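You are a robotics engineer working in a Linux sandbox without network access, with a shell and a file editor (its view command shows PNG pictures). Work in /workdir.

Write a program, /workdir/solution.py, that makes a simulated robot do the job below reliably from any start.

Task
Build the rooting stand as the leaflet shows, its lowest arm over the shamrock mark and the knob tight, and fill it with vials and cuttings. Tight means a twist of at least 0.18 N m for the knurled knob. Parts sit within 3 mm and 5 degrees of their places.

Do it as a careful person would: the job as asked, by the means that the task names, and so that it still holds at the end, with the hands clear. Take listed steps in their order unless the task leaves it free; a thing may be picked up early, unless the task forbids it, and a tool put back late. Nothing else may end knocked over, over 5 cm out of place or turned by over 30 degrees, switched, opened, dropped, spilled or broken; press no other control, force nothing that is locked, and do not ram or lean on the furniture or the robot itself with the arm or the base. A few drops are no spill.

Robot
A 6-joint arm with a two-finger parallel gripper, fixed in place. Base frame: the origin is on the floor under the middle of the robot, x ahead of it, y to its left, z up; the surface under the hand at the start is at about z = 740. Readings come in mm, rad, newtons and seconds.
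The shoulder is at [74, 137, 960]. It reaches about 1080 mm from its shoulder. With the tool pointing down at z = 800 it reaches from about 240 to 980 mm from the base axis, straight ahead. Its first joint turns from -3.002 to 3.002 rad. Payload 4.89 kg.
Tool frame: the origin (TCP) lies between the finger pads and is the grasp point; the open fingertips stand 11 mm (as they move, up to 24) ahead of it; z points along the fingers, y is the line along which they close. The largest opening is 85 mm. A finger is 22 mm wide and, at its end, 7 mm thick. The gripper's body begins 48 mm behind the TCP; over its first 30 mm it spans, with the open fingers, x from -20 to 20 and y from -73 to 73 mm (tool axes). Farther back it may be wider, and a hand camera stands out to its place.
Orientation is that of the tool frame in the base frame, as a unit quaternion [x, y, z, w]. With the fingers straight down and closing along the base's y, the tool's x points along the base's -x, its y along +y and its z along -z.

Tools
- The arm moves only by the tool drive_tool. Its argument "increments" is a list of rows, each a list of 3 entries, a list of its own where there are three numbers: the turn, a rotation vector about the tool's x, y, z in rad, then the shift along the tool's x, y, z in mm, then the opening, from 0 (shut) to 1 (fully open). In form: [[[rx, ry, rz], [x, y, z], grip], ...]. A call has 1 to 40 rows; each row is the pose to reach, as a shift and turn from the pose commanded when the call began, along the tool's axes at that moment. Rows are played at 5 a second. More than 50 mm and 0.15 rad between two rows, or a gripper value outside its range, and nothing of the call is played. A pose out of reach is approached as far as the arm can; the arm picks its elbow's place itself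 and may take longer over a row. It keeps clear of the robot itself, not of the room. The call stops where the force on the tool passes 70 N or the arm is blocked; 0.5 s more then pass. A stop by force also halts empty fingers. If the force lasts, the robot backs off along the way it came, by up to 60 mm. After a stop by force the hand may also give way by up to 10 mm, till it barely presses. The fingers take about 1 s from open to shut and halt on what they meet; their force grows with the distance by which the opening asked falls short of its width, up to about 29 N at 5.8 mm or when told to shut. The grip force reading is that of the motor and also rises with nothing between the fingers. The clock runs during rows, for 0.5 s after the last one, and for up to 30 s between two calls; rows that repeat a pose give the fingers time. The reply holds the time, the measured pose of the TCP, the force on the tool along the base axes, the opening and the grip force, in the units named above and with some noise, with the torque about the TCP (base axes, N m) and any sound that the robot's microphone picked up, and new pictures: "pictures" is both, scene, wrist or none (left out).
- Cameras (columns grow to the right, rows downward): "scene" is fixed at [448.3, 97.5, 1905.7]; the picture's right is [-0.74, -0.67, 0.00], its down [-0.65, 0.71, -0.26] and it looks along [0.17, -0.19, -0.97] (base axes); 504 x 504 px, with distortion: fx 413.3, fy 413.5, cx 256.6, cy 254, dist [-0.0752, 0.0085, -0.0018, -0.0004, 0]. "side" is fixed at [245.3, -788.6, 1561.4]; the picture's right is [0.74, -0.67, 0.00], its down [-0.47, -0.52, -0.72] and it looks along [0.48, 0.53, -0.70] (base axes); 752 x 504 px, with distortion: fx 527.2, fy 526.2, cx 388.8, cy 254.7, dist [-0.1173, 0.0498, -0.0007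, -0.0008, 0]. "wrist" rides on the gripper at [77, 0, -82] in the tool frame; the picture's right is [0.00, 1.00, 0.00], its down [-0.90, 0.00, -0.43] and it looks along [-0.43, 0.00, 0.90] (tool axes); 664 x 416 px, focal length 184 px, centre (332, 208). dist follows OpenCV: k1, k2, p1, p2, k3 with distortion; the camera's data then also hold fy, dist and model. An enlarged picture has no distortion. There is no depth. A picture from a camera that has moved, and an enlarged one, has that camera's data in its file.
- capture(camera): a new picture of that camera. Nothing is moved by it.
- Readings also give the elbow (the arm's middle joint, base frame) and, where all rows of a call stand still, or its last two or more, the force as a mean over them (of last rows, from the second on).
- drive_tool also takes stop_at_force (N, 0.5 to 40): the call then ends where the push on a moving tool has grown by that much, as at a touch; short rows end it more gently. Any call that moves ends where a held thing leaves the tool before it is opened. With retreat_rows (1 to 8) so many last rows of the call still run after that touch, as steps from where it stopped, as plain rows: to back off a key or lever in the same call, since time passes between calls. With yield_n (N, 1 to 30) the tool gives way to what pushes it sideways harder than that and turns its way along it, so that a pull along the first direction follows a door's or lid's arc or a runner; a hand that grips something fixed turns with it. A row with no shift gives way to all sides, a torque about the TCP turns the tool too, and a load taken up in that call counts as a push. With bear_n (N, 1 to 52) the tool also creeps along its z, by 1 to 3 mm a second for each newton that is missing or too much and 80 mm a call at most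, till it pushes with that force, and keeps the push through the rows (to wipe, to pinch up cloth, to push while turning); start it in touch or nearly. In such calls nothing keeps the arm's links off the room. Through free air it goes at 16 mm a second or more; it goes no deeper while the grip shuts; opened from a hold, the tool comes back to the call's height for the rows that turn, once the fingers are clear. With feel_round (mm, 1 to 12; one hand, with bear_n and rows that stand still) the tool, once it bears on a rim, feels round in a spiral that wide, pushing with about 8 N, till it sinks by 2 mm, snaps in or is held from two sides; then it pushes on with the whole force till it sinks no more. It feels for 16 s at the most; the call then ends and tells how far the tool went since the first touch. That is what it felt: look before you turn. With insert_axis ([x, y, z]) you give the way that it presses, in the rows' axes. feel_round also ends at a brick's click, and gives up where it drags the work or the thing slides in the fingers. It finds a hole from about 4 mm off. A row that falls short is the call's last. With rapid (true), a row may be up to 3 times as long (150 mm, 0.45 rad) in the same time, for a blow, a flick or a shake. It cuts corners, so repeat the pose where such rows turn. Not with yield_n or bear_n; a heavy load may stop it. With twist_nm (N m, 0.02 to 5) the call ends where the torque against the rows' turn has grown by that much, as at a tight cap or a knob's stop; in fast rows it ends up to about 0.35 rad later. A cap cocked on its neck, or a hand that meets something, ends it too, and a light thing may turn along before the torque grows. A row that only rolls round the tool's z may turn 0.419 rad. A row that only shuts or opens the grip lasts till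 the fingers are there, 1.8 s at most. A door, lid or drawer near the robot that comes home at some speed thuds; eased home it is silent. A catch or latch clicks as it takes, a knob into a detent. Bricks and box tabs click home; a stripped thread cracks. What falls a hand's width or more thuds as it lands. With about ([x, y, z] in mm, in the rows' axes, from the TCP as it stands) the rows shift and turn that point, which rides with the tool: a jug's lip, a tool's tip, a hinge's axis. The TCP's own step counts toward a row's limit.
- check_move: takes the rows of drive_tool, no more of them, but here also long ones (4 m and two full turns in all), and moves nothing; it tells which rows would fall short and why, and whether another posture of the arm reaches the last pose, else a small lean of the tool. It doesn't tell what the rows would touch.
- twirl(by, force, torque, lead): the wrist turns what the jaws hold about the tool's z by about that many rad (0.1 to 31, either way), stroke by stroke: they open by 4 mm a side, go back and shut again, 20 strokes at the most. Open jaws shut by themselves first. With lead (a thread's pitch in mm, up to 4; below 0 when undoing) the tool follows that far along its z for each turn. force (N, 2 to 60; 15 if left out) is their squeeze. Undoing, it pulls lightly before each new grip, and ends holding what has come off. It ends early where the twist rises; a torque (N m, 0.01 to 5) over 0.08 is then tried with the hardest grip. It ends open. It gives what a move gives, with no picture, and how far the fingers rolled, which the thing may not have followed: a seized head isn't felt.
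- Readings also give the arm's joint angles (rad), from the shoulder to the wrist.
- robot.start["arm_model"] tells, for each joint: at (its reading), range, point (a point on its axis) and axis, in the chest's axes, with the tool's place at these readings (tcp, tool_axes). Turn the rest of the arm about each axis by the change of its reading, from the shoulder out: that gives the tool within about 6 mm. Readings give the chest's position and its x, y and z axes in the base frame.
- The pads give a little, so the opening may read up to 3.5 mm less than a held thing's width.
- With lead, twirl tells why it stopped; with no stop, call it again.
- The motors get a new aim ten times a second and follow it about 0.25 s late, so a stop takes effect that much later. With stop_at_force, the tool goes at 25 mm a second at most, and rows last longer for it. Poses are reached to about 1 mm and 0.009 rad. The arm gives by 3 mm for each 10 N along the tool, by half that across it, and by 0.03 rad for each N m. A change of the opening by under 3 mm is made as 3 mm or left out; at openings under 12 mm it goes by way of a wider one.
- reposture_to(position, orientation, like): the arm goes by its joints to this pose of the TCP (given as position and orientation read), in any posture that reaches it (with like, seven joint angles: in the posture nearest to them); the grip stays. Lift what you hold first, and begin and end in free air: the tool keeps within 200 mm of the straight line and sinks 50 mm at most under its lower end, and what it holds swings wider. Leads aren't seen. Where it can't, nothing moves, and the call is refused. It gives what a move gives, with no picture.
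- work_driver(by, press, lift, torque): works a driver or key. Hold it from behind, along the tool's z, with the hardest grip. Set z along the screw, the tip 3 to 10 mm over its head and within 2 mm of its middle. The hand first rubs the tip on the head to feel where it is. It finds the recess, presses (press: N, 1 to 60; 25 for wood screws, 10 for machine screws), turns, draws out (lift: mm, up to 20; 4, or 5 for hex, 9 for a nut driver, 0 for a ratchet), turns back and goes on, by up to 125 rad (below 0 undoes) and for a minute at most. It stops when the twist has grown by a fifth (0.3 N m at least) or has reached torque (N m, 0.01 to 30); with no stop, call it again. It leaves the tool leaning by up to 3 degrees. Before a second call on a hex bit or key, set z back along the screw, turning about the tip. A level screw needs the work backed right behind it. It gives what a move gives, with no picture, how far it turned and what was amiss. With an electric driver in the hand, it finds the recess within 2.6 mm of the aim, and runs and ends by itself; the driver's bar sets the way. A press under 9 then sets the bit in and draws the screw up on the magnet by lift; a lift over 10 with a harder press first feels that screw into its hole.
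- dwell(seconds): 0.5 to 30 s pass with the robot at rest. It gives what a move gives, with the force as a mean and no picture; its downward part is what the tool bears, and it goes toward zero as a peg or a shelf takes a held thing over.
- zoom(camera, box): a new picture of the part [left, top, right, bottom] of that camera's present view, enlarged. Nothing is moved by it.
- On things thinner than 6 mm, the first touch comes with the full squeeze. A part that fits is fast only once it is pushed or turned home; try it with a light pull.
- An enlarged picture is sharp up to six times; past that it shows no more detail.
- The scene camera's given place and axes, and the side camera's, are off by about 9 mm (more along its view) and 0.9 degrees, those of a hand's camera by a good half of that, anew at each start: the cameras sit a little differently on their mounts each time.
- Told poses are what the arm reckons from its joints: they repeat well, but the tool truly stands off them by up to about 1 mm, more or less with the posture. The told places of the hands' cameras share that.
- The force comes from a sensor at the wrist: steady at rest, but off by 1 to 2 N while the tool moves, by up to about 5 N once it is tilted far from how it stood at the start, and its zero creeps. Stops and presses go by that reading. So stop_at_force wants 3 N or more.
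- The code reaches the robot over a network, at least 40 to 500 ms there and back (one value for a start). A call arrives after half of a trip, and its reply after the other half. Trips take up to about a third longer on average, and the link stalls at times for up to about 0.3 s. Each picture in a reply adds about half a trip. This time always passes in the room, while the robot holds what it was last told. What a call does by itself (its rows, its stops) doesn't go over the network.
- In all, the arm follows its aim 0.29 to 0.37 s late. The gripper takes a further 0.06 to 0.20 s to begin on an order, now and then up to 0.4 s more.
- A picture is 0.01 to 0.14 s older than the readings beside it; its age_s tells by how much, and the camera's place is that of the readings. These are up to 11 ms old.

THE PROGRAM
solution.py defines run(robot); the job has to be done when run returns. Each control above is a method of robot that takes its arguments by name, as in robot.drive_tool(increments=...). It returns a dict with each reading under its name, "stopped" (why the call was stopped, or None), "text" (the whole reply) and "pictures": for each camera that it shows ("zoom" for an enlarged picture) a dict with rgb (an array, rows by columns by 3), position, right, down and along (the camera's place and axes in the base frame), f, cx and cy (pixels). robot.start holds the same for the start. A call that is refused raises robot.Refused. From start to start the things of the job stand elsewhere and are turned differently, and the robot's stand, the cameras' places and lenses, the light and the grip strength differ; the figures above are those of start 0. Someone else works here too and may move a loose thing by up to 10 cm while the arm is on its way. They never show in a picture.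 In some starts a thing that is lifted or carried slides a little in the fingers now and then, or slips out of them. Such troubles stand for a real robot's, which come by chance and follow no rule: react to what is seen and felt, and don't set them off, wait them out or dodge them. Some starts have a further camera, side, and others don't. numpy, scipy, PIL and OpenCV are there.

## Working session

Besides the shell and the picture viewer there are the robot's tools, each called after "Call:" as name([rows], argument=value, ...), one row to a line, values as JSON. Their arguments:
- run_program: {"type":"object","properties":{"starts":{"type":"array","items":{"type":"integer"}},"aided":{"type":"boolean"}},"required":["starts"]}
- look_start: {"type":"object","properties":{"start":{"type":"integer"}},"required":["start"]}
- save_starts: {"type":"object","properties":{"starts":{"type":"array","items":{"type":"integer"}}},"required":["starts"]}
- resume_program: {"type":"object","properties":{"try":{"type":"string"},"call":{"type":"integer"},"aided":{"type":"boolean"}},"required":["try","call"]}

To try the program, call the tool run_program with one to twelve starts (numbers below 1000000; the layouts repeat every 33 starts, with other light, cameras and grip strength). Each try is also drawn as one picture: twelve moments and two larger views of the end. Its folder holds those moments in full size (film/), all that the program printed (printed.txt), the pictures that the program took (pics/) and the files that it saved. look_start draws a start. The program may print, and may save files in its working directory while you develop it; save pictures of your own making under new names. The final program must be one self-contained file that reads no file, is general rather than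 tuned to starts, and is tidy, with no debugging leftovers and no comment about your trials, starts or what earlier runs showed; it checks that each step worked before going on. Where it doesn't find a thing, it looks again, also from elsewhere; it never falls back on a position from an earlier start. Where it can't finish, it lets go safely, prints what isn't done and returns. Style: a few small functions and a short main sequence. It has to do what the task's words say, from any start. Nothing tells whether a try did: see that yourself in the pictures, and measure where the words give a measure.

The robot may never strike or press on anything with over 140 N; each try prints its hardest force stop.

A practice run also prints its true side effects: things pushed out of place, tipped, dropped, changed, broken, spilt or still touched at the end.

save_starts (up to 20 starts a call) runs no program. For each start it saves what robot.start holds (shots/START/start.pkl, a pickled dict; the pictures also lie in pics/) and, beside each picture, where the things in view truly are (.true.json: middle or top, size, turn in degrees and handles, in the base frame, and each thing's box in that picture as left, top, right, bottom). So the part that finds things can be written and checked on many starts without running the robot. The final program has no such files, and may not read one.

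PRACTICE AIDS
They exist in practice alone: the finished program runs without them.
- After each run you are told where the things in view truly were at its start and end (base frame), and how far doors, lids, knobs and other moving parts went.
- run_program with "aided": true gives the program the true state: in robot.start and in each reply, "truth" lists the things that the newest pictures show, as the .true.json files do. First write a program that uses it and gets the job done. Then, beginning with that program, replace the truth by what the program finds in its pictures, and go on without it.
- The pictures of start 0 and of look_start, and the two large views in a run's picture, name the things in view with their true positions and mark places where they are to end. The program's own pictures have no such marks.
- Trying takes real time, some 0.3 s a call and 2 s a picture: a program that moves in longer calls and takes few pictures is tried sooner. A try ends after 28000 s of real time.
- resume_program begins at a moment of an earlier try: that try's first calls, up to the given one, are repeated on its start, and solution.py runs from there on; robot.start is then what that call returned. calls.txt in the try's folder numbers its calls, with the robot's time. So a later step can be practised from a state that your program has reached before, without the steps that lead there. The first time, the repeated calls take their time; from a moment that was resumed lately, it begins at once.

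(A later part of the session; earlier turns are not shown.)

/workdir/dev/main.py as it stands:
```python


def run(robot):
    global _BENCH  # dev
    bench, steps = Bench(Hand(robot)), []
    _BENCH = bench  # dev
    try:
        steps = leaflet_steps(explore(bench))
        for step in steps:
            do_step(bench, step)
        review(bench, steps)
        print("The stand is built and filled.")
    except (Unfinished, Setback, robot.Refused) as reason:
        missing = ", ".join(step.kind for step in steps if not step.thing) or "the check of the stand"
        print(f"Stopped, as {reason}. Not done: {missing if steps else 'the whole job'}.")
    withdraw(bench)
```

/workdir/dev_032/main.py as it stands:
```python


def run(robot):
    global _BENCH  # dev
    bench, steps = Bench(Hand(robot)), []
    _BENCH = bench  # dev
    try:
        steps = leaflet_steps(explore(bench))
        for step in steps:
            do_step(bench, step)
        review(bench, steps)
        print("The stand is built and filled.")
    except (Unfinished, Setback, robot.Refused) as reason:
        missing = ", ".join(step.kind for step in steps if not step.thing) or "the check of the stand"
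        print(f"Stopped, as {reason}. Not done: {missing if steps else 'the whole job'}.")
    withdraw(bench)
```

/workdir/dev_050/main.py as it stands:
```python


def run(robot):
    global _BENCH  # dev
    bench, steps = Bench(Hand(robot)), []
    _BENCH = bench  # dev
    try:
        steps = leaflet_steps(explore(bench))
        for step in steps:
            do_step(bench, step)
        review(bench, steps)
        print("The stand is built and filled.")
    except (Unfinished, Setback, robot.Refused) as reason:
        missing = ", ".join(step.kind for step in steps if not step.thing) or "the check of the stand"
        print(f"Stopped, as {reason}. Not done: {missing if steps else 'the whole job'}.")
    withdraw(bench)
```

```bash
cd /workdir; cat runs/053_start106/trace.txt | awk '/STEP 18 purple 0/{p=1} p' | cut -c1-275 | head -75
```

```text
1817 STEP 18 purple 0
1818 choice purple [485.0, 409.0, 754.0] cost 1.26 grip 0.88 place 0.24 tilt 81 at [-14.0, 0.0, 17.0]
1818   route 16 0.00 23.70 [23.7, 38.79]
1822   play 31 [456.70 350.50 901.00] miss [0.7, 0.45, 0.72] [-0.01, 0.3, -0.21] F [-0.2, 0.5, 0.4] T [-0.07 -0.01 0.01] w 40.50 0.00 t 1217.70  
1822 view 141
1822 homing 0.83 True [-0.36, -0.23, -0.22] []
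1822   route 9 0.00 22.38 [38.79, 23.97]
1824   play 8 [487.10 413.40 813.70] miss [-0.49, -0.09, -0.79] [-0.05, -0.28, -0.05] F [0.1, 0.7, 0.5] T [-0.10 0.02 0.00] w 40.50 0.00 t 1220.50  
1825 view 142
1825 homing 0.85 True [-0.38, -0.29, -0.64] []
1826   play 3 [486.50 409.70 797.00] miss [0.12, 0.43, 0.68] [0.08, -0.23, -0.14] F [0.0, 0.7, 0.6] T [-0.11 0.01 0.01] w 40.50 0.00 t 1222.20  
1827   play 8 5 [484.20 407.20 768.00] miss [0.2, -0.07, -0.12] [-0.22, 0.11, 0.45] F [0.2, -0.1, 0.2] T [0.00 0.02 0.00] w 40.50 0.00 t 1224.70  
1828   play 3 [484.30 407.20 768.00] miss [0.04, 0.09, -0.01] [-0.0, 0.0, -0.0] F [-0.1, 0.2, 0.1] T [-0.04 0.00 0.01] w 31.20 0.00 t 1226.30  
1828   play 3 [484.30 407.20 768.00] miss [0.0, -0.0, 0.0] [-0.0, 0.0, -0.0] F [-0.1, 0.1, 0.5] T [-0.02 0.00 0.00] w 28.40 0.10 t 1227.80  
1829   play 3 [484.30 407.20 768.10] miss [-0.01, -0.0, -0.1] [-0.0, 0.0, -0.0] F [0.0, 0.0, 0.8] T [-0.01 0.02 0.00] w 24.80 1.10 t 1229.20  
1836 pinch 24.70 24.80 True
1838   play 9 12 [484.40 407.30 812.80] miss [0.17, 0.05, 0.28] [-0.07, 0.1, -0.09] F [0.2, 0.7, -0.5] T [-0.12 0.04 -0.02] w 24.80 0.90 t 1238.90  
1839 view 143
1839 load 0.96 0.96 [-0.31, -0.11, -0.06] [0.02, 1.0, 0.1]
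1840   route 8 0.00 21.58 [21.58, 240.23]
1847   play 29 [334.20 433.20 1210.90] miss [0.12, -1.67, 0.68] [-0.09, 0.02, -0.02] F [-1.0, 0.9, -0.2] T [-0.18 -0.03 0.11] w 24.80 0.20 t 1246.50  
1851   play 17 [288.10 517.50 1036.30] miss [-0.12, 0.33, 0.57] [0.08, 0.02, -0.02] F [-2.3, 0.1, 0.9] T [-0.02 0.06 0.31] w 24.40 0.00 t 1250.70  
1852 view 144
1853   play 5 [326.90 548.80 999.80] miss [-0.01, -0.04, -0.45] [0.08, 0.02, -0.02] F [-2.4, -0.3, 1.0] T [0.00 0.07 0.32] w 24.40 0.10 t 1253.00  
1854 view 145
1856   play 8 [240.10 525.70 999.60] miss [0.35, -0.22, 0.33] [0.08, 0.02, -0.02] F [-2.3, -0.5, 1.7] T [0.11 0.10 0.31] w 24.40 0.10 t 1255.70  
1857 view 146
1859 stand 0.56 [0.96, -0.27, -0.02] 0.44
1859 host 0.00 [0.0, 0.0, 0.0] [0.0, -0.0, 0.0]
1859 load 0.39 0.68 [-0.38, -0.22, -2.44] [-0.11, 11.32, 0.35]
1862   play 6 [289.80 512.80 999.60] miss [-0.54, -0.12, -0.31] [0.05, 0.13, -0.17] F [-1.9, 0.8, 0.8] T [-0.07 -0.03 0.23] w 24.40 0.00 t 1259.00  
1881   play 25 3.50 [289.50 512.50 968.20] miss [19.99, 0.21, -7.96] [-0.18, -0.13, 0.17] F [-1.6, 0.4, 1.2] T [-0.07 -0.03 0.23] w 24.40 0.30 t 1262.50 stopped in row 14: the force on the tool changed by as much as was asked; the commanded pose now lies on the row's line, a
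1881 slid [-0.2, 0.19, 23.21] [0.3, -0.4, 0.4]
1892   play 2 [289.70 512.30 969.30] miss [0.15, -0.15, 0.1] [-0.24, -0.2, 0.13] F [-1.9, 0.6, 0.8] T [-0.05 -0.03 0.25] w 24.40 0.00 t 1263.80  
1907   play 14 3.50 [289.80 512.60 968.40] miss [20.19, -0.25, -7.98] [-0.18, -0.13, 0.17] F [-1.9, 0.8, 1.1] T [-0.08 -0.04 0.23] w 24.40 0.00 t 1265.10 stopped in row 3: the force on the tool changed by as much as was asked; the commanded pose now lies on the row's line, a
1907 slid [0.1, 0.29, 23.41] [0.0, 0.0, 0.3]
1918   play 2 [289.80 512.50 969.70] miss [0.32, 0.01, -0.02] [0.1, -0.1, -0.52] F [-1.7, 0.9, 0.5] T [-0.10 -0.02 0.21] w 24.40 0.10 t 1266.30  
1928   play 7 15 [289.10 512.30 1002.70] miss [-0.22, 0.71, 0.26] [-0.0, 0.0, -0.0] F [-1.8, 0.7, 0.0] T [-0.16 -0.02 0.21] w 24.40 0.00 t 1268.50  
1928 SETBACK it did not go home
1928 STEP 18 purple 1
1930   play 10 [296.10 510.80 1038.40] miss [-0.21, 0.3, -0.52] [0.05, 0.1, 0.44] F [-0.6, 2.5, -1.8] T [-0.40 0.12 0.23] w 24.40 0.00 t 1271.50  
1931 view 147
1933   play 5 [340.60 491.30 1005.40] miss [0.34, 0.04, 0.32] [0.01, -0.17, 0.03] F [-1.0, 2.8, -0.7] T [-0.33 -0.02 0.32] w 24.40 0.30 t 1273.60  
1934 view 148
1937   play 8 [277.00 555.00 1005.40] miss [0.29, 0.06, 0.24] [0.05, -0.05, -0.3] F [-0.4, 2.5, -0.3] T [-0.27 -0.02 0.24] w 24.40 0.00 t 1276.40  
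1937 view 149
1938 stand 0.57 [-0.54, -0.56, -0.08] -0.14
1938 host 0.00 [0.0, 0.0, -0.0] [-0.0, -0.0, 0.0]
1938 load 0.31 0.31 [0.79, -0.1, 0.82] [0.04, 0.18, 0.11]
1945 SETBACK the fingers are empty
1945 STEP 18 purple 2
1949   play 16 [346.50 459.10 978.00] miss [0.79, -0.19, 0.17] [-0.01, 0.08, 0.11] F [1.6, 1.0, -1.7] T [0.05 0.22 0.15] w 48.40 0.10 t 1288.80  
1949 view 150
1951   play 11 [194.00 581.30 990.50] miss [-0.86, 0.26, 0.68] [0.23, -0.04, 0.02] F [0.1, 0.5, 0.4] T [-0.08 0.01 -0.01] w 48.40 0.10 t 1292.10  
1952 view 151
1954   play 15 [238.80 470.30 990.50] miss [0.36, 0.22, 0.68] [0.16, -0.03, 0.03] F [-0.2, 0.5, 0.2] T [-0.09 -0.02 0.00] w 48.40 0.20 t 1296.20  
1955 view 152
1957   play 15 [350.20 517.40 991.80] miss [-0.06, -0.85, -0.62] [-0.25, -0.07, -0.34] F [-0.5, -0.2, 0.6] T [0.01 -0.07 -0.01] w 48.40 0.00 t 1300.30  
1957 view 153
1961 map [[foot [311.0, 433.0, 838.0] 0.57] [collar [311.0, 433.0, 772.0] 0.00] [sleeve [311.0, 433.0, 798.0] 0.00] [arm [275.0, 423.0, 824.0] 0.94] [spacer [311.0, 433.0, 838.0] 0.00] [arm [321.0, 397.0, 852.0] 0.91] [spacer [311.0, 433.0, 866.0] 0.00] [arm [346.0, 443.0, 8
1961 STEP 18 purple 3
1962 choice purple [240.0, 508.0, 755.0] cost 7.00 grip 4.96 place 1.16 tilt 99 at [-22.0, 0.0, 9.0]
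1966   play 17 [342.00 559.20 920.30] miss [0.16, -0.05, -0.3] [-0.24, -0.32, 0.26] F [-1.2, -0.3, 1.3] T [0.06 -0.04 0.10] w 40.50 0.10 t 1308.80  
1967 view 154
1967 homing 0.96 True [-0.34, 1.04, -0.16] []
1967   route 11 0.00 20.61 [61.65, 20.61]
1970   play 25 [223.80 536.90 815.10] miss [0.34, -0.32, 0.22] [0.17, -0.18, -0.09] F [-1.2, -0.6, 1.7] T [0.13 -0.02 0.10] w 40.50 0.10 t 1315.00  
1971 view 155
1971 homing 0.86 True [-0.06, 0.39, -0.71] []
1972   play 3 [228.30 532.70 800.30] miss [-0.44, 0.09, 0.28] [0.02, 0.44, 0.13] F [-1.4, -0.3, 1.2] T [0.06 -0.08 0.10] w 40.50 0.10 t 1316.80  
1973   play 8 5 [236.50 521.80 773.70] miss [-0.68, -0.03, 0.17] [0.07, -0.36, 0.11] F [-1.1, 0.3, 1.4] T [-0.01 -0.02 0.07] w 40.50 0.00 t 1319.20  
1974   play 3 [236.50 521.80 773.70] miss [0.0, 0.0, 0.0] [0.0, -0.0, -0.0] F [-0.7, -0.2, 1.3] T [0.03 0.02 0.08] w 31.20 0.00 t 1320.90  
1974   play 3 [236.40 521.80 773.70] miss [0.05, 0.08, -0.03] [0.0, -0.0, -0.0] F [-0.8, -0.3, 1.4] T [0.06 0.02 0.08] w 28.40 0.10 t 1322.30  
1976   play 3 [236.50 521.80 773.70] miss [-0.05, -0.08, 0.03] [0.0, -0.0, -0.0] F [-1.2, -0.5, 1.5] T [0.10 -0.03 0.11] w 24.80 0.90 t 1323.70  
1982 pinch 24.70 24.80 True
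```

```bash
cd /workdir && for s in 102 112 116 118; do echo == $s; grep -v "view \|  play" runs/053_start$s/trace.txt | grep -B4 -A3 "not free" | cut -c1-170; done; echo == 107;  grep -v "view " runs/053_start107/trace.txt | grep -B22 "grip missed" | cut -c1-230 | head -14; echo == 111; grep -v "view \|  play" runs/053_start111/trace.txt | grep -B6 -A5 "none is" | cut -c1-200
```

```text
== 102
1972 STEP 18 purple 0
1975 choice purple [656.0, 382.0, 772.0] cost 18.27 grip 5.22 place inf tilt -99 at [22.0, 0.0, 9.0]
1978 homing 0.92 True [2.51, -0.68, 2.07] []
1980 homing 0.87 True [-0.59, 0.46, -3.51] []
1980 SETBACK the grip is not free after all
1980 STEP 18 purple 1
1988 choice purple [655.0, 383.0, 769.0] cost 18.68 grip 4.96 place inf tilt 99 at [-22.0, 0.0, 9.0]
1994 homing 0.82 True [0.52, 0.3, 2.94] []
1996 homing 0.81 True [-0.1, -0.08, 3.11] []
1996 SETBACK the grip is not free after all
1996 STEP 18 purple 2
1999 choice purple [655.0, 382.0, 772.0] cost 20.59 grip 5.22 place inf tilt -99 at [22.0, 0.0, 9.0]
2005 homing 0.90 True [2.83, 0.31, 1.86] []
== 112
1896 STEP 18 purple 0
1897 choice purple [806.0, 588.0, 756.0] cost 14.23 grip 1.49 place inf tilt 126 at [-17.0, -0.0, -3.0]
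1902 homing 0.89 True [0.27, -1.25, 0.36] []
1908 homing 0.83 True [-0.58, 0.06, -0.5] []
1908 SETBACK the grip is not free after all
1908 STEP 18 purple 1
1912 choice purple [806.0, 588.0, 755.0] cost 18.58 grip 6.50 place inf tilt -117 at [23.0, -0.0, 1.0]
1917 homing 0.90 True [-0.75, -0.57, 0.04] []
== 116
1802 STEP 18 purple 0
1802 choice purple [453.0, 93.0, 755.0] cost 1.90 grip 0.98 place 0.19 tilt -81 at [14.0, 0.0, 17.0]
1805 homing 0.90 True [-0.03, 0.02, -0.67] []
1807 homing 0.86 True [0.06, -0.2, -1.37] []
1807 SETBACK the grip is not free after all
1807 STEP 18 purple 1
1808 choice purple [453.0, 93.0, 754.0] cost 3.73 grip 0.88 place 1.85 tilt 81 at [-14.0, 0.0, 17.0]
1812 homing 0.93 True [-0.13, 0.66, 0.68] []
== 118
 378 STEP 0 collar 0
 378 choice collar [804.0, -218.0, 746.0] cost 3.69 grip 2.46 place 0.25 tilt 54 at [-10.0, 0.0, 23.0]
 398 homing 0.76 True [0.05, 0.07, 0.02] []
 400 homing 0.69 True [1.14, 0.53, 0.11] []
 400 SETBACK the grip is not free after all
 400 STEP 0 collar 1
 403 choice collar [805.0, -218.0, 746.0] cost 5.54 grip 4.44 place 0.57 tilt -45 at [8.0, 0.0, 25.0]
 409 homing 0.79 True [-0.89, -0.52, 0.01] []
== 107
 588   play 7 [633.50 184.90 875.00] miss [-0.07, 0.0, -0.26] [0.0, -0.0, -0.0] F [-1.8, -3.0, 2.8] T [0.26 -0.47 -0.38] w 50.00 0.00 t 349.10  
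 589 seated arm 1 0.84 [-0.69, -0.14, -0.2] [0.07, 1.49, 0.33]
 589 STEP 3 spacer 0
 590 choice spacer [563.0, 635.0, 748.0] cost 1.03 grip 0.88 place 0.10 tilt 45 at [-10.0, 0.0, 28.0]
 593   play 20 [604.00 568.30 837.70] miss [0.11, -0.52, -1.06] [0.06, 0.02, -0.19] F [0.5, 1.0, -0.2] T [-0.12 0.05 -0.07] w 42.00 0.10 t 355.30  
 595   play 11 [463.00 726.30 830.80] miss [0.21, 0.19, -0.53] [0.01, -0.02, 0.27] F [0.4, 1.5, -1.2] T [-0.20 -0.09 -0.14] w 42.00 0.20 t 358.30  
 596 homing 0.91 True [-0.24, -0.26, -0.0] []
 598   play 10 [521.90 629.30 799.70] miss [0.32, 0.23, 0.43] [-0.18, -0.24, 0.05] F [0.2, 1.1, -1.6] T [-0.16 -0.17 -0.13] w 42.00 0.10 t 361.50  
 599 homing 0.87 True [-0.43, -0.48, -0.03] []
 599   play 3 [532.10 630.30 789.20] miss [0.3, -0.37, 0.23] [0.36, 0.1, 0.08] F [-0.5, 1.0, -2.0] T [-0.15 -0.27 -0.12] w 42.00 0.10 t 363.30  
 601   play 8 5 [552.60 632.90 767.20] miss [-0.63, 0.13, 0.39] [0.02, 0.07, -0.31] F [-0.2, 1.1, -1.5] T [-0.16 -0.19 -0.11] w 42.00 0.00 t 365.70  
 602   play 3 [552.60 632.80 767.20] miss [-0.01, 0.1, -0.01] [0.0, -0.0, 0.0] F [-0.5, 1.1, -1.4] T [-0.17 -0.21 -0.12] w 18.80 0.10 t 367.60  
 602   play 3 [552.60 632.80 767.20] miss [0.0, 0.0, -0.0] [0.0, -0.0, 0.0] F [-0.1, 1.0, -1.4] T [-0.16 -0.17 -0.09] w 18.80 0.10 t 369.00  
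 603   play 3 [552.60 632.80 767.20] miss [0.0, 0.0, -0.0] [0.0, -0.0, 0.0] F [-0.3, 1.0, -1.6] T [-0.15 -0.21 -0.10] w 42.00 0.20 t 370.90  
== 111
2045 host 0.00 [0.0, 0.0, 0.0] [0.0, -0.0, 0.0]
2045 load 0.73 0.73 [-0.05, -0.02, -0.07] [-0.01, 0.05, -0.05]
2054 slid [0.14, 0.27, 1.76] [-0.3, 0.9, 0.1]
2063 seated purple 1 0.40 [0.56, -0.17, -0.21] [-0.14, -0.39, 0.04]
2063 STEP 17 spider 0
2136 map [[foot [635.0, 231.0, 838.0] 0.80] [collar [634.0, 231.0, 772.0] 0.00] [sleeve [634.0, 231.0, 798.0] 0.00] [arm [597.0, 231.0, 824.0] 0.94] [spacer [635.0, 231.0, 838.0] 0.00] [arm [634.0, 19
2136 SETBACK none is to be seen or reached
2136 STEP 17 spider 1
2136 choice spider [909.0, -35.0, 755.0] cost 3.82 grip 1.21 place 1.78 tilt -99 at [16.0, 0.0, 9.0]
2153 homing 0.92 True [-0.59, -0.11, 0.4] []
2155 homing 0.88 True [-0.42, -0.1, -0.16] []
2170 pinch 24.70 25.30 True
```

```bash
cd /workdir && ls dev && cat mk.sh && wc -l dev/p*.py dev/main.py && cat dev/p8_act.py
```

```text
an.py
an2.py
dbg.py
dims.py
exp_cycles.py
kin0.py
knobs.pkl
lib0.py
main.py
main_drag.py
main_edge.py
main_exp.py
main_knob.py
main_pinch.py
main_probe.py
main_probe2.py
main_resume.py
main_survey.py
mont.py
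p0_dev.py
p1_geom.py
p2_shapes.py
p3_see.py
p4_find.py
p5_hand.py
p6_bench.py
p7_plan.py
p8_act.py
p9_job.py
resume.json
resume_head.py
resume_tail.py
rp.py
show.py
solution_027.py
solution_034.py
solution_035.py
solution_050.py
sub.py
t1.py
t10.py
t11.py
t12.py
t13.py
t14.py
t15.py
t16.py
t17.py
t18.py
t19.py
t2.py
t20.py
t21.py
t22.py
t23.py
t24.py
t25.py
t26.py
t27.py
t28.py
t29.py
t3.py
t30.py
t31.py
t32.py
t33.py
t34.py
t35.py
t36.py
t37.py
t38.py
t39.py
t4.py
t40.py
t41.py
t42.py
t43.py
t44.py
t45.py
t46.py
t47.py
t48.py
t49.py
t5.py
t50.py
t6.py
t7.py
t8.py
t9.py
t_cal.py
t_col.py
t_cork.py
t_dims.py
t_find.py
t_kin.py
t_leaf.py
t_map.py
t_sham.py
t_show.py
t_tab.py
#!/bin/sh
cd /workdir && cat dev/p[0-9]_*.py dev/$1 > solution.py && python3 -m py_compile solution.py && wc -l solution.py
   18 dev/p0_dev.py
  110 dev/p1_geom.py
  131 dev/p2_shapes.py
  231 dev/p3_see.py
  200 dev/p4_find.py
  280 dev/p5_hand.py
  204 dev/p6_bench.py
  155 dev/p7_plan.py
  303 dev/p8_act.py
   51 dev/p9_job.py
   16 dev/main.py
 1699 total


# ---------------------------------------------------------------- handling things

TIGHT = 0.18    # N m
PITCH = 2.0


def second_look(bench, thing, tool):
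    """A pose above and behind a tool pose that shows a thing well and from another angle, or None."""
    def sight(pose):
        ray = thing.middle - (pose @ bench.hand.camera.mount)[:3, 3]
        return ray / norm(ray)

    options = []
    for (rise, back), x, y in itertools.product(((80, 0), (50, 40), (0, 80), (0, 40)), (-70, 0), (-100, -50, 0, 50, 100)):
        pose = raised(tool @ shift(x, y, -back), rise)
        options.append((pose, -200 * min(norm(sight(pose) - sight(tool)), 0.45) - rise / 3))
    points = np.vstack([solid.corners for solid in thing.shape.solids if solid.crisp])
    return bench.vantage(options, apply(thing.pose, points[::3]), 20, set(bench.things) - {thing})


def home_in(bench, thing, grip, hold):
    """Brings the open hand in front of a loose thing, measuring its pose on the way."""
    hand, before, views = bench.hand, thing.middle, []
    hover = second_look(bench, thing, backed(thing.pose @ grip))
    near = [other for other in bench.loose if other.kind not in CUTTINGS and norm(other.middle - before) < 120]
    for stop, radius, reaches in ((hover, 120, (6, 3, 1)), (None, thing.shape.radius + 10, (4, 2, 1))):
        bench.travel(backed(thing.pose @ grip) if stop is None else stop)
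        views.append(hand.shoot(thing.middle, radius))
        settle(thing, views, bench.things, bench.level, reaches)
        doubtful = [other for other in {thing, *near} if not in_place(other, views[-1], bench.things)]
        trace("homing", thing.support, thing not in doubtful, thing.middle - before, [other.kind for other in doubtful if not bench.is_there([other], views[-1:])])  # dev
        if (thing in doubtful or norm(thing.middle - before) > 8
                or not all(bench.is_there([other], views[-1:]) for other in doubtful)):
            bench.rescan(before)
            raise Setback("things are not where they were")
        if np.isinf(pick_costs(bench, bench.room(without=thing), thing.pose @ grip[None], hold.width, hold.opening, -0.7)):
            raise Setback("the grip is not free after all")


def lift(bench):
    """Raises the gripped thing, first drawing it aside where the stand overhangs it."""
    hand = bench.hand
    stand, everything = (Room(hand.arm, things, bench.level - 50) for things in (bench.stand, bench.things))

    def tightness(aside, room):
        path = np.array([*line(hand.pose, aside, 8), *line(aside, raised(aside, BACK), 8)])
        return ((-room.gaps(path, hand.width, hand.load)[0]).clip(0, 20) ** 2).sum() + norm(aside - hand.pose) / 2

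    if tightness(hand.pose, stand) > 20:
        asides = [shift(*turn("z", way)[:2, 0] * length, 4) @ hand.pose for length in (0, 20, 40, 60) for way in range(0, 360, 30)]
        trace("aside", min(asides, key=lambda aside: tightness(aside, everything))[:3, 3] - hand.pose[:3, 3])  # dev
        hand.feel(min(asides, key=lambda aside: tightness(aside, everything)), 4, 8)
    hand.feel(raised(hand.pose, BACK), 5, 12)


def take(bench, things, hold, step=None):
    """Grips one of some loose things, for a step or to lay it down anew, and lifts it; tells whether a grip was free."""
    hand, (thing, frame, grip) = bench.hand, choose_pick(bench, things, hold, step)
    if thing is None:
        return False
    thing.pose, hand.opening = frame, hold.opening
    bench.failed.append(thing.pose @ grip)
    home_in(bench, thing, grip, hold)
    tool = thing.pose @ grip
    hand.move(backed(tool, 30))
    hand.feel(tool, 4, 5)
    if norm(hand.pose[:3, 3] - tool[:3, 3]) < 3:
        (hand.pinch if thing.kind in CUTTINGS else hand.set_fingers)(hold.shut)
    if not -5.5 < hand.width - hold.width < 3:
        hand.set_fingers(hold.opening)
        hand.move(backed(hand.pose), step=10)
        bench.rescan(thing.middle)
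        raise Setback("the grip missed")
    bench.loose.remove(thing)
    hand.load = Thing(thing.kind, inv(hand.pose) @ thing.pose)
    if step:
        step.tries = 2
    lift(bench)
    hand.measure_load()
    bench.failed.pop()
    return True


def draw_near(bench, thing):
    """Pulls a loose thing closer over the table; tells whether there was room for that."""
    hand, (start, end) = bench.hand, choose_pull(bench, thing)
    if start is None:
        return False
    bench.failed.append(start)
    hand.opening = 0.0
    bench.travel(raised(start, BACK))
    if bench.is_there([thing], [hand.shoot(thing.middle, thing.shape.radius + 20)]):
        hand.feel(raised(start, -7), 3, 4)
        pressed = max(hand.pose[2, 3] - start[2, 3] - 2.5, -7)
        hand.play(line(raised(start, pressed), raised(end, pressed), 5), stop_at_force=20)
        hand.move(raised(hand.pose, BACK), step=10)
    bench.rescan((thing.middle + hand.pose[:3, 3]) / 2)
    return True


def fetch(bench, step):
    """Takes up a thing for a step. Where no grip is free, pulls it closer or takes up one that lies in its way."""
    wanted, step.tries = [thing for thing in bench.loose if thing.kind == step.kind], 0
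    far = [thing for thing in wanted if norm((thing.middle - bench.hand.arm.shoulder)[:2]) > 950]
    if not (any(take(bench, wanted, hold, None if hold.by_faces else step) for hold in holds_for(step.kind))
            or any(draw_near(bench, thing) for thing in far)
            or any(take(bench, [other], HOLDS[other.kind]) for other in bench.neighbours(wanted))
            or any(draw_near(bench, thing) for thing in wanted)):
        step.searches += 1
        if step.searches > 5:
            raise Unfinished(f"no {step.kind} is to be seen or reached")
        bench.survey()
        raise Setback("none is to be seen or reached")


def let_go(hand):
    if hand.load:
        hand.unload()
    hand.set_fingers(hand.opening)
    hand.move(backed(hand.pose), step=10)


def put_down(bench):
    """Lays the held thing on a free spot within easy reach."""
    hand, room, kind = bench.hand, bench.room(), bench.hand.load.kind
    clear, reach = room.tree.query(bench.spots)[0], norm(bench.spots - hand.arm.shoulder, axis=1)
    spots = bench.spots[np.argsort(abs(reach - 640) + norm(bench.spots - hand.pose[:3, 3], axis=1) / 8 - 3 * np.minimum(clear, 130))]
    frames, costs, tilts = [], [], (0, 55, -55) if kind == "arm" else RESTS.get(kind, (83,))
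    for (k, tilt), drop in itertools.product(enumerate(tilts), (0, 4, 8)):
        spins = HOLDS[kind].spins if tilt % 180 else np.eye(4)[None]
        frames.append(pairs(pairs(shift(*spots[:42:6].T), turn("z", np.arange(0, 360, 30))),
                            raised(resting(kind, tilt), drop) @ spins))
        costs += [3 * k + drop] * len(frames[-1])
    frames = np.vstack(frames)
    gaps = room.tree.query(apply(frames, CHANCE.choice(SHAPES[kind].cloud, 40)))[0].min(1)
    costs = costs + ((60 - gaps).clip(0) / 25) ** 2
    costs += pick_costs(bench, room, frames @ inv(hand.load.pose), hand.width, hand.width + SPARE)
    trace("put down", kind, frames[costs.argmin()][:3, 3], costs.min())  # dev
    if np.isinf(costs.min()):
        raise Setback("there is no way to put it down")
    tool = frames[costs.argmin()] @ inv(hand.load.pose)
    bench.travel(raised(tool, BACK))
    hand.feel(raised(tool, -12), 3, 4)
    let_go(hand)


def seating(bench, step):
    """The best tool pose that puts the held thing on its seat, or None."""
    tools = step.target @ HOLDS[step.kind].spins @ inv(bench.hand.load.pose)
    turning = 3 - (tools[:, :3, :3] * bench.hand.pose[:3, :3]).sum((1, 2))
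    costs = place_costs(bench, bench.room(), step, tools, -1.9) + 0.1 * turning
    return tools[costs.argmin()] if np.isfinite(costs.min()) else None


def line_up(bench, step, tool):
    """Carries the held thing over its seat and measures both."""
    hand, foot, host = bench.hand, bench.stand[0], step.host.thing
    rise = max(part.cloud[:, 2].max() for part in bench.stand) + 20 - Thing(step.kind, step.target).cloud[:, 2].min()
    if rise > step.way + 35 and bench.first_free([raised(tool, rise)]) is not None:
        bench.travel(raised(tool, rise))
        bench.check_stand(bench.stand_is_there([hand.shoot(foot.middle, 130)]))
    entry, sides = apply(step.target, circle(12, step.way + SHAPES[step.kind].low[2])), []
    for side in (-45, 45):
        options = [(raised(tool, step.way + up) @ shift(0, side, -back), abs(up - 20) + back)
                   for up in (-10, 20, 45, 70, 110) for back in (20, 60, 100)]
        sides.append(bench.vantage(options, entry, 15))
    sides = [pose for pose in sides if pose is not None] or [raised(tool, step.way + 30)]
    views = bench.visit(sides, entry.mean(0) - 30 * UP, 75, True)
    bench.check_stand(bench.stand_is_there(views) and bench.refit_stand(views))
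    if host is not foot:
        before = host.pose  # dev
        fit(host, views, (1.5, 1.5, 0.5, 0.5, 0.5, 1.5), bench.screens, (3, 2, 1))
        trace("host", host.support, unscrew(inv(before) @ host.pose)[:3], np.degrees(unscrew(inv(before) @ host.pose)[3:]))  # dev
    hand.measure_load(views)


def slide_home(hand, tool, way):
    """Lowers the held thing to the pose that seats it, giving way to what it rubs on; tells whether it got there."""
    idle, aside, delicate = hand.force, np.zeros(3), hand.load.kind in CUTTINGS
    for force in (3.5, 3.5) if delicate else (5, 5, 7, 9, 11, 14, 17):
        height = hand.pose[2, 3] - tool[2, 3]
        stops = [(way + 4, 5), (max(min(height, way - 26), 6), 2), (6, 5), (1.7 if delicate else -2.5, 1.2)]
        path = [hand.pose]
        for end, pace in stops:
            if end < height:
                path += line(path[-1], shift(*aside) @ raised(tool, end), pace)
        hand.play(path[1:], stop_at_force=force)
        trace("slid", hand.pose[:3, 3] - tool[:3, 3], hand.force - idle)  # dev
        if hand.pose[2, 3] - tool[2, 3] < (4 if delicate else 2):
            return True
        aside = (hand.pose[:3, 3] - tool[:3, 3] + 0.15 * (hand.force - idle)) * (1, 1, 0)
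        hand.play([shift(*aside) @ raised(tool, hand.pose[2, 3] - tool[2, 3] + 1)] * 2)
    return hand.pose[2, 3] - tool[2, 3] < 4


def tighten(hand):
    """Turns the seated knob on, with a push that keeps the foot from turning along; returns the twist reached."""
    hand.move(hand.pose @ turn("z", -70))
    twists = [hand.twist]
    hand.set_fingers(HOLDS["knob"].shut)
    while len(twists) < 17 and twists[-1] - twists[0] < TIGHT + 0.08:
        hand.drive(np.outer((0.025, 0.05, 0.075, 0.075), np.eye(6)[5]), bear_n=8)
        twists.append(hand.twist)
    trace("tighten", twists, hand.force, hand.squeeze, hand.pose[:3, 3])  # dev
    print("twist", round(max(twists) - twists[0], 2), len(twists))  # dev
    hand.set_fingers(HOLDS["knob"].opening)
    return max(twists) - twists[0]


def screw_home(hand, tool, way):
    """Sets the knob on the stud and turns it until it is tight; tells whether it got on."""
    hand.feel(raised(tool, way + 4), 4, 4)
    hand.feel(raised(tool, way - 8), 1, 4)
    if way - 3 < hand.pose[2, 3] - tool[2, 3] < way + 4:
        hand.drive(np.zeros((2, 6)), bear_n=8, feel_round=4)
        trace("felt round", hand.pose[:3, 3] - tool[:3, 3])  # dev
    if hand.pose[2, 3] - tool[2, 3] > way - 0.5:
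        return False
    hand.unload()
    for _ in range(8):
        reply = hand.note(hand.robot.twirl(by=31, force=20, torque=0.08, lead=PITCH))
        trace("twirl", reply["text"].split("chest axes")[-1][50:].replace("\n", " | "), hand.pose[:3, 3] - tool[:3, 3])  # dev
        if "shut on nothing" in str(reply["stopped"]):
            let_go(hand)
            raise Setback("it fell off the stud")
        if reply["stopped"] and tighten(hand) > TIGHT + 0.04:
            return True
        if hand.pose[2, 3] < tool[2, 3] - 1:
            hand.move(raised(hand.pose, tool[2, 3] + 3 - hand.pose[2, 3]))
    let_go(hand)
    raise Unfinished("the knob does not get tight")


def deliver(bench, step):
    """Puts the held thing on its seat, or else down on the table for another grip."""
    hand, tool = bench.hand, seating(bench, step) if step.tries else None
    if tool is not None:
        line_up(bench, step, tool)
        tool = seating(bench, step)
    if tool is None:
        return put_down(bench)
    step.tries -= 1
    bench.travel(raised(tool, step.way + 22))
    if not (screw_home if step.kind == "knob" else slide_home)(hand, tool, step.way):
        bench.failed.append(tool)
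        hand.feel(raised(hand.pose, step.way + 25 - (hand.pose[2, 3] - tool[2, 3])), 5, 15)
        if not step.tries:
            bench.find_stand()
        raise Setback("it did not go home")
    let_go(hand)


def is_seated(bench, step, views):
    """Whether the views show the step's thing at its seat."""
    thing = fit(Thing(step.kind, step.target), views, (1.5, 1.5, 2, 3, 3, 3), set(bench.things) - {step.thing}, (4, 2, 1))
    off = unscrew(inv(step.target) @ thing.pose)
    leaves = apply(thing.pose, np.outer((25, 30, 35, 40), UP))[None]
    leafy = step.kind in CUTTINGS and vote(views, leaves, thing.shape.solids[-1].colour).mean() > 0.8
    trace("seated", step.kind, len(views), thing.support, off[:3], np.degrees(off[3:]))  # dev
    return thing.support > (0.2 if leafy else 0.35) and norm(off[:3]) < 4


def account_for(bench, step):
    """Finds the thing that has left the fingers: on its seat, or else on the table."""
    hand, seated = bench.hand, Thing(step.kind, step.target)
    aim = seated.middle, seated.shape.radius + 20
    if norm((hand.lost.middle - seated.middle)[:2]) < 25:
        if is_seated(bench, step, [hand.shoot(*aim)]):
            step.thing = seated
        else:
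            bench.stand.append(seated)
            try:
                views = bench.round_views(seated.middle, 240, 70, 4)
            finally:
                bench.stand.remove(seated)
            step.thing = seated if is_seated(bench, step, views) else None
    if step.thing:
        bench.stand.append(seated)
    else:
        bench.rescan(hand.lost.middle)
    hand.lost = None


def do_step(bench, step):
    hand, trouble = bench.hand, "no grip suits its seat"
    for attempt in range(20):
        trace("STEP", len(bench.stand) - 1, step.kind, attempt)  # dev
        try:
            if not hand.load and not hand.lost:
                fetch(bench, step)
            if hand.load:
                deliver(bench, step)
            if hand.lost:
                account_for(bench, step)
        except Setback as setback:
            trouble = setback
            trace("SETBACK", trouble)  # dev
            print(len(bench.stand) - 1, step.kind, trouble)  # dev
        if step.thing:
            return
    raise Unfinished(f"{step.kind}: {trouble}")
```

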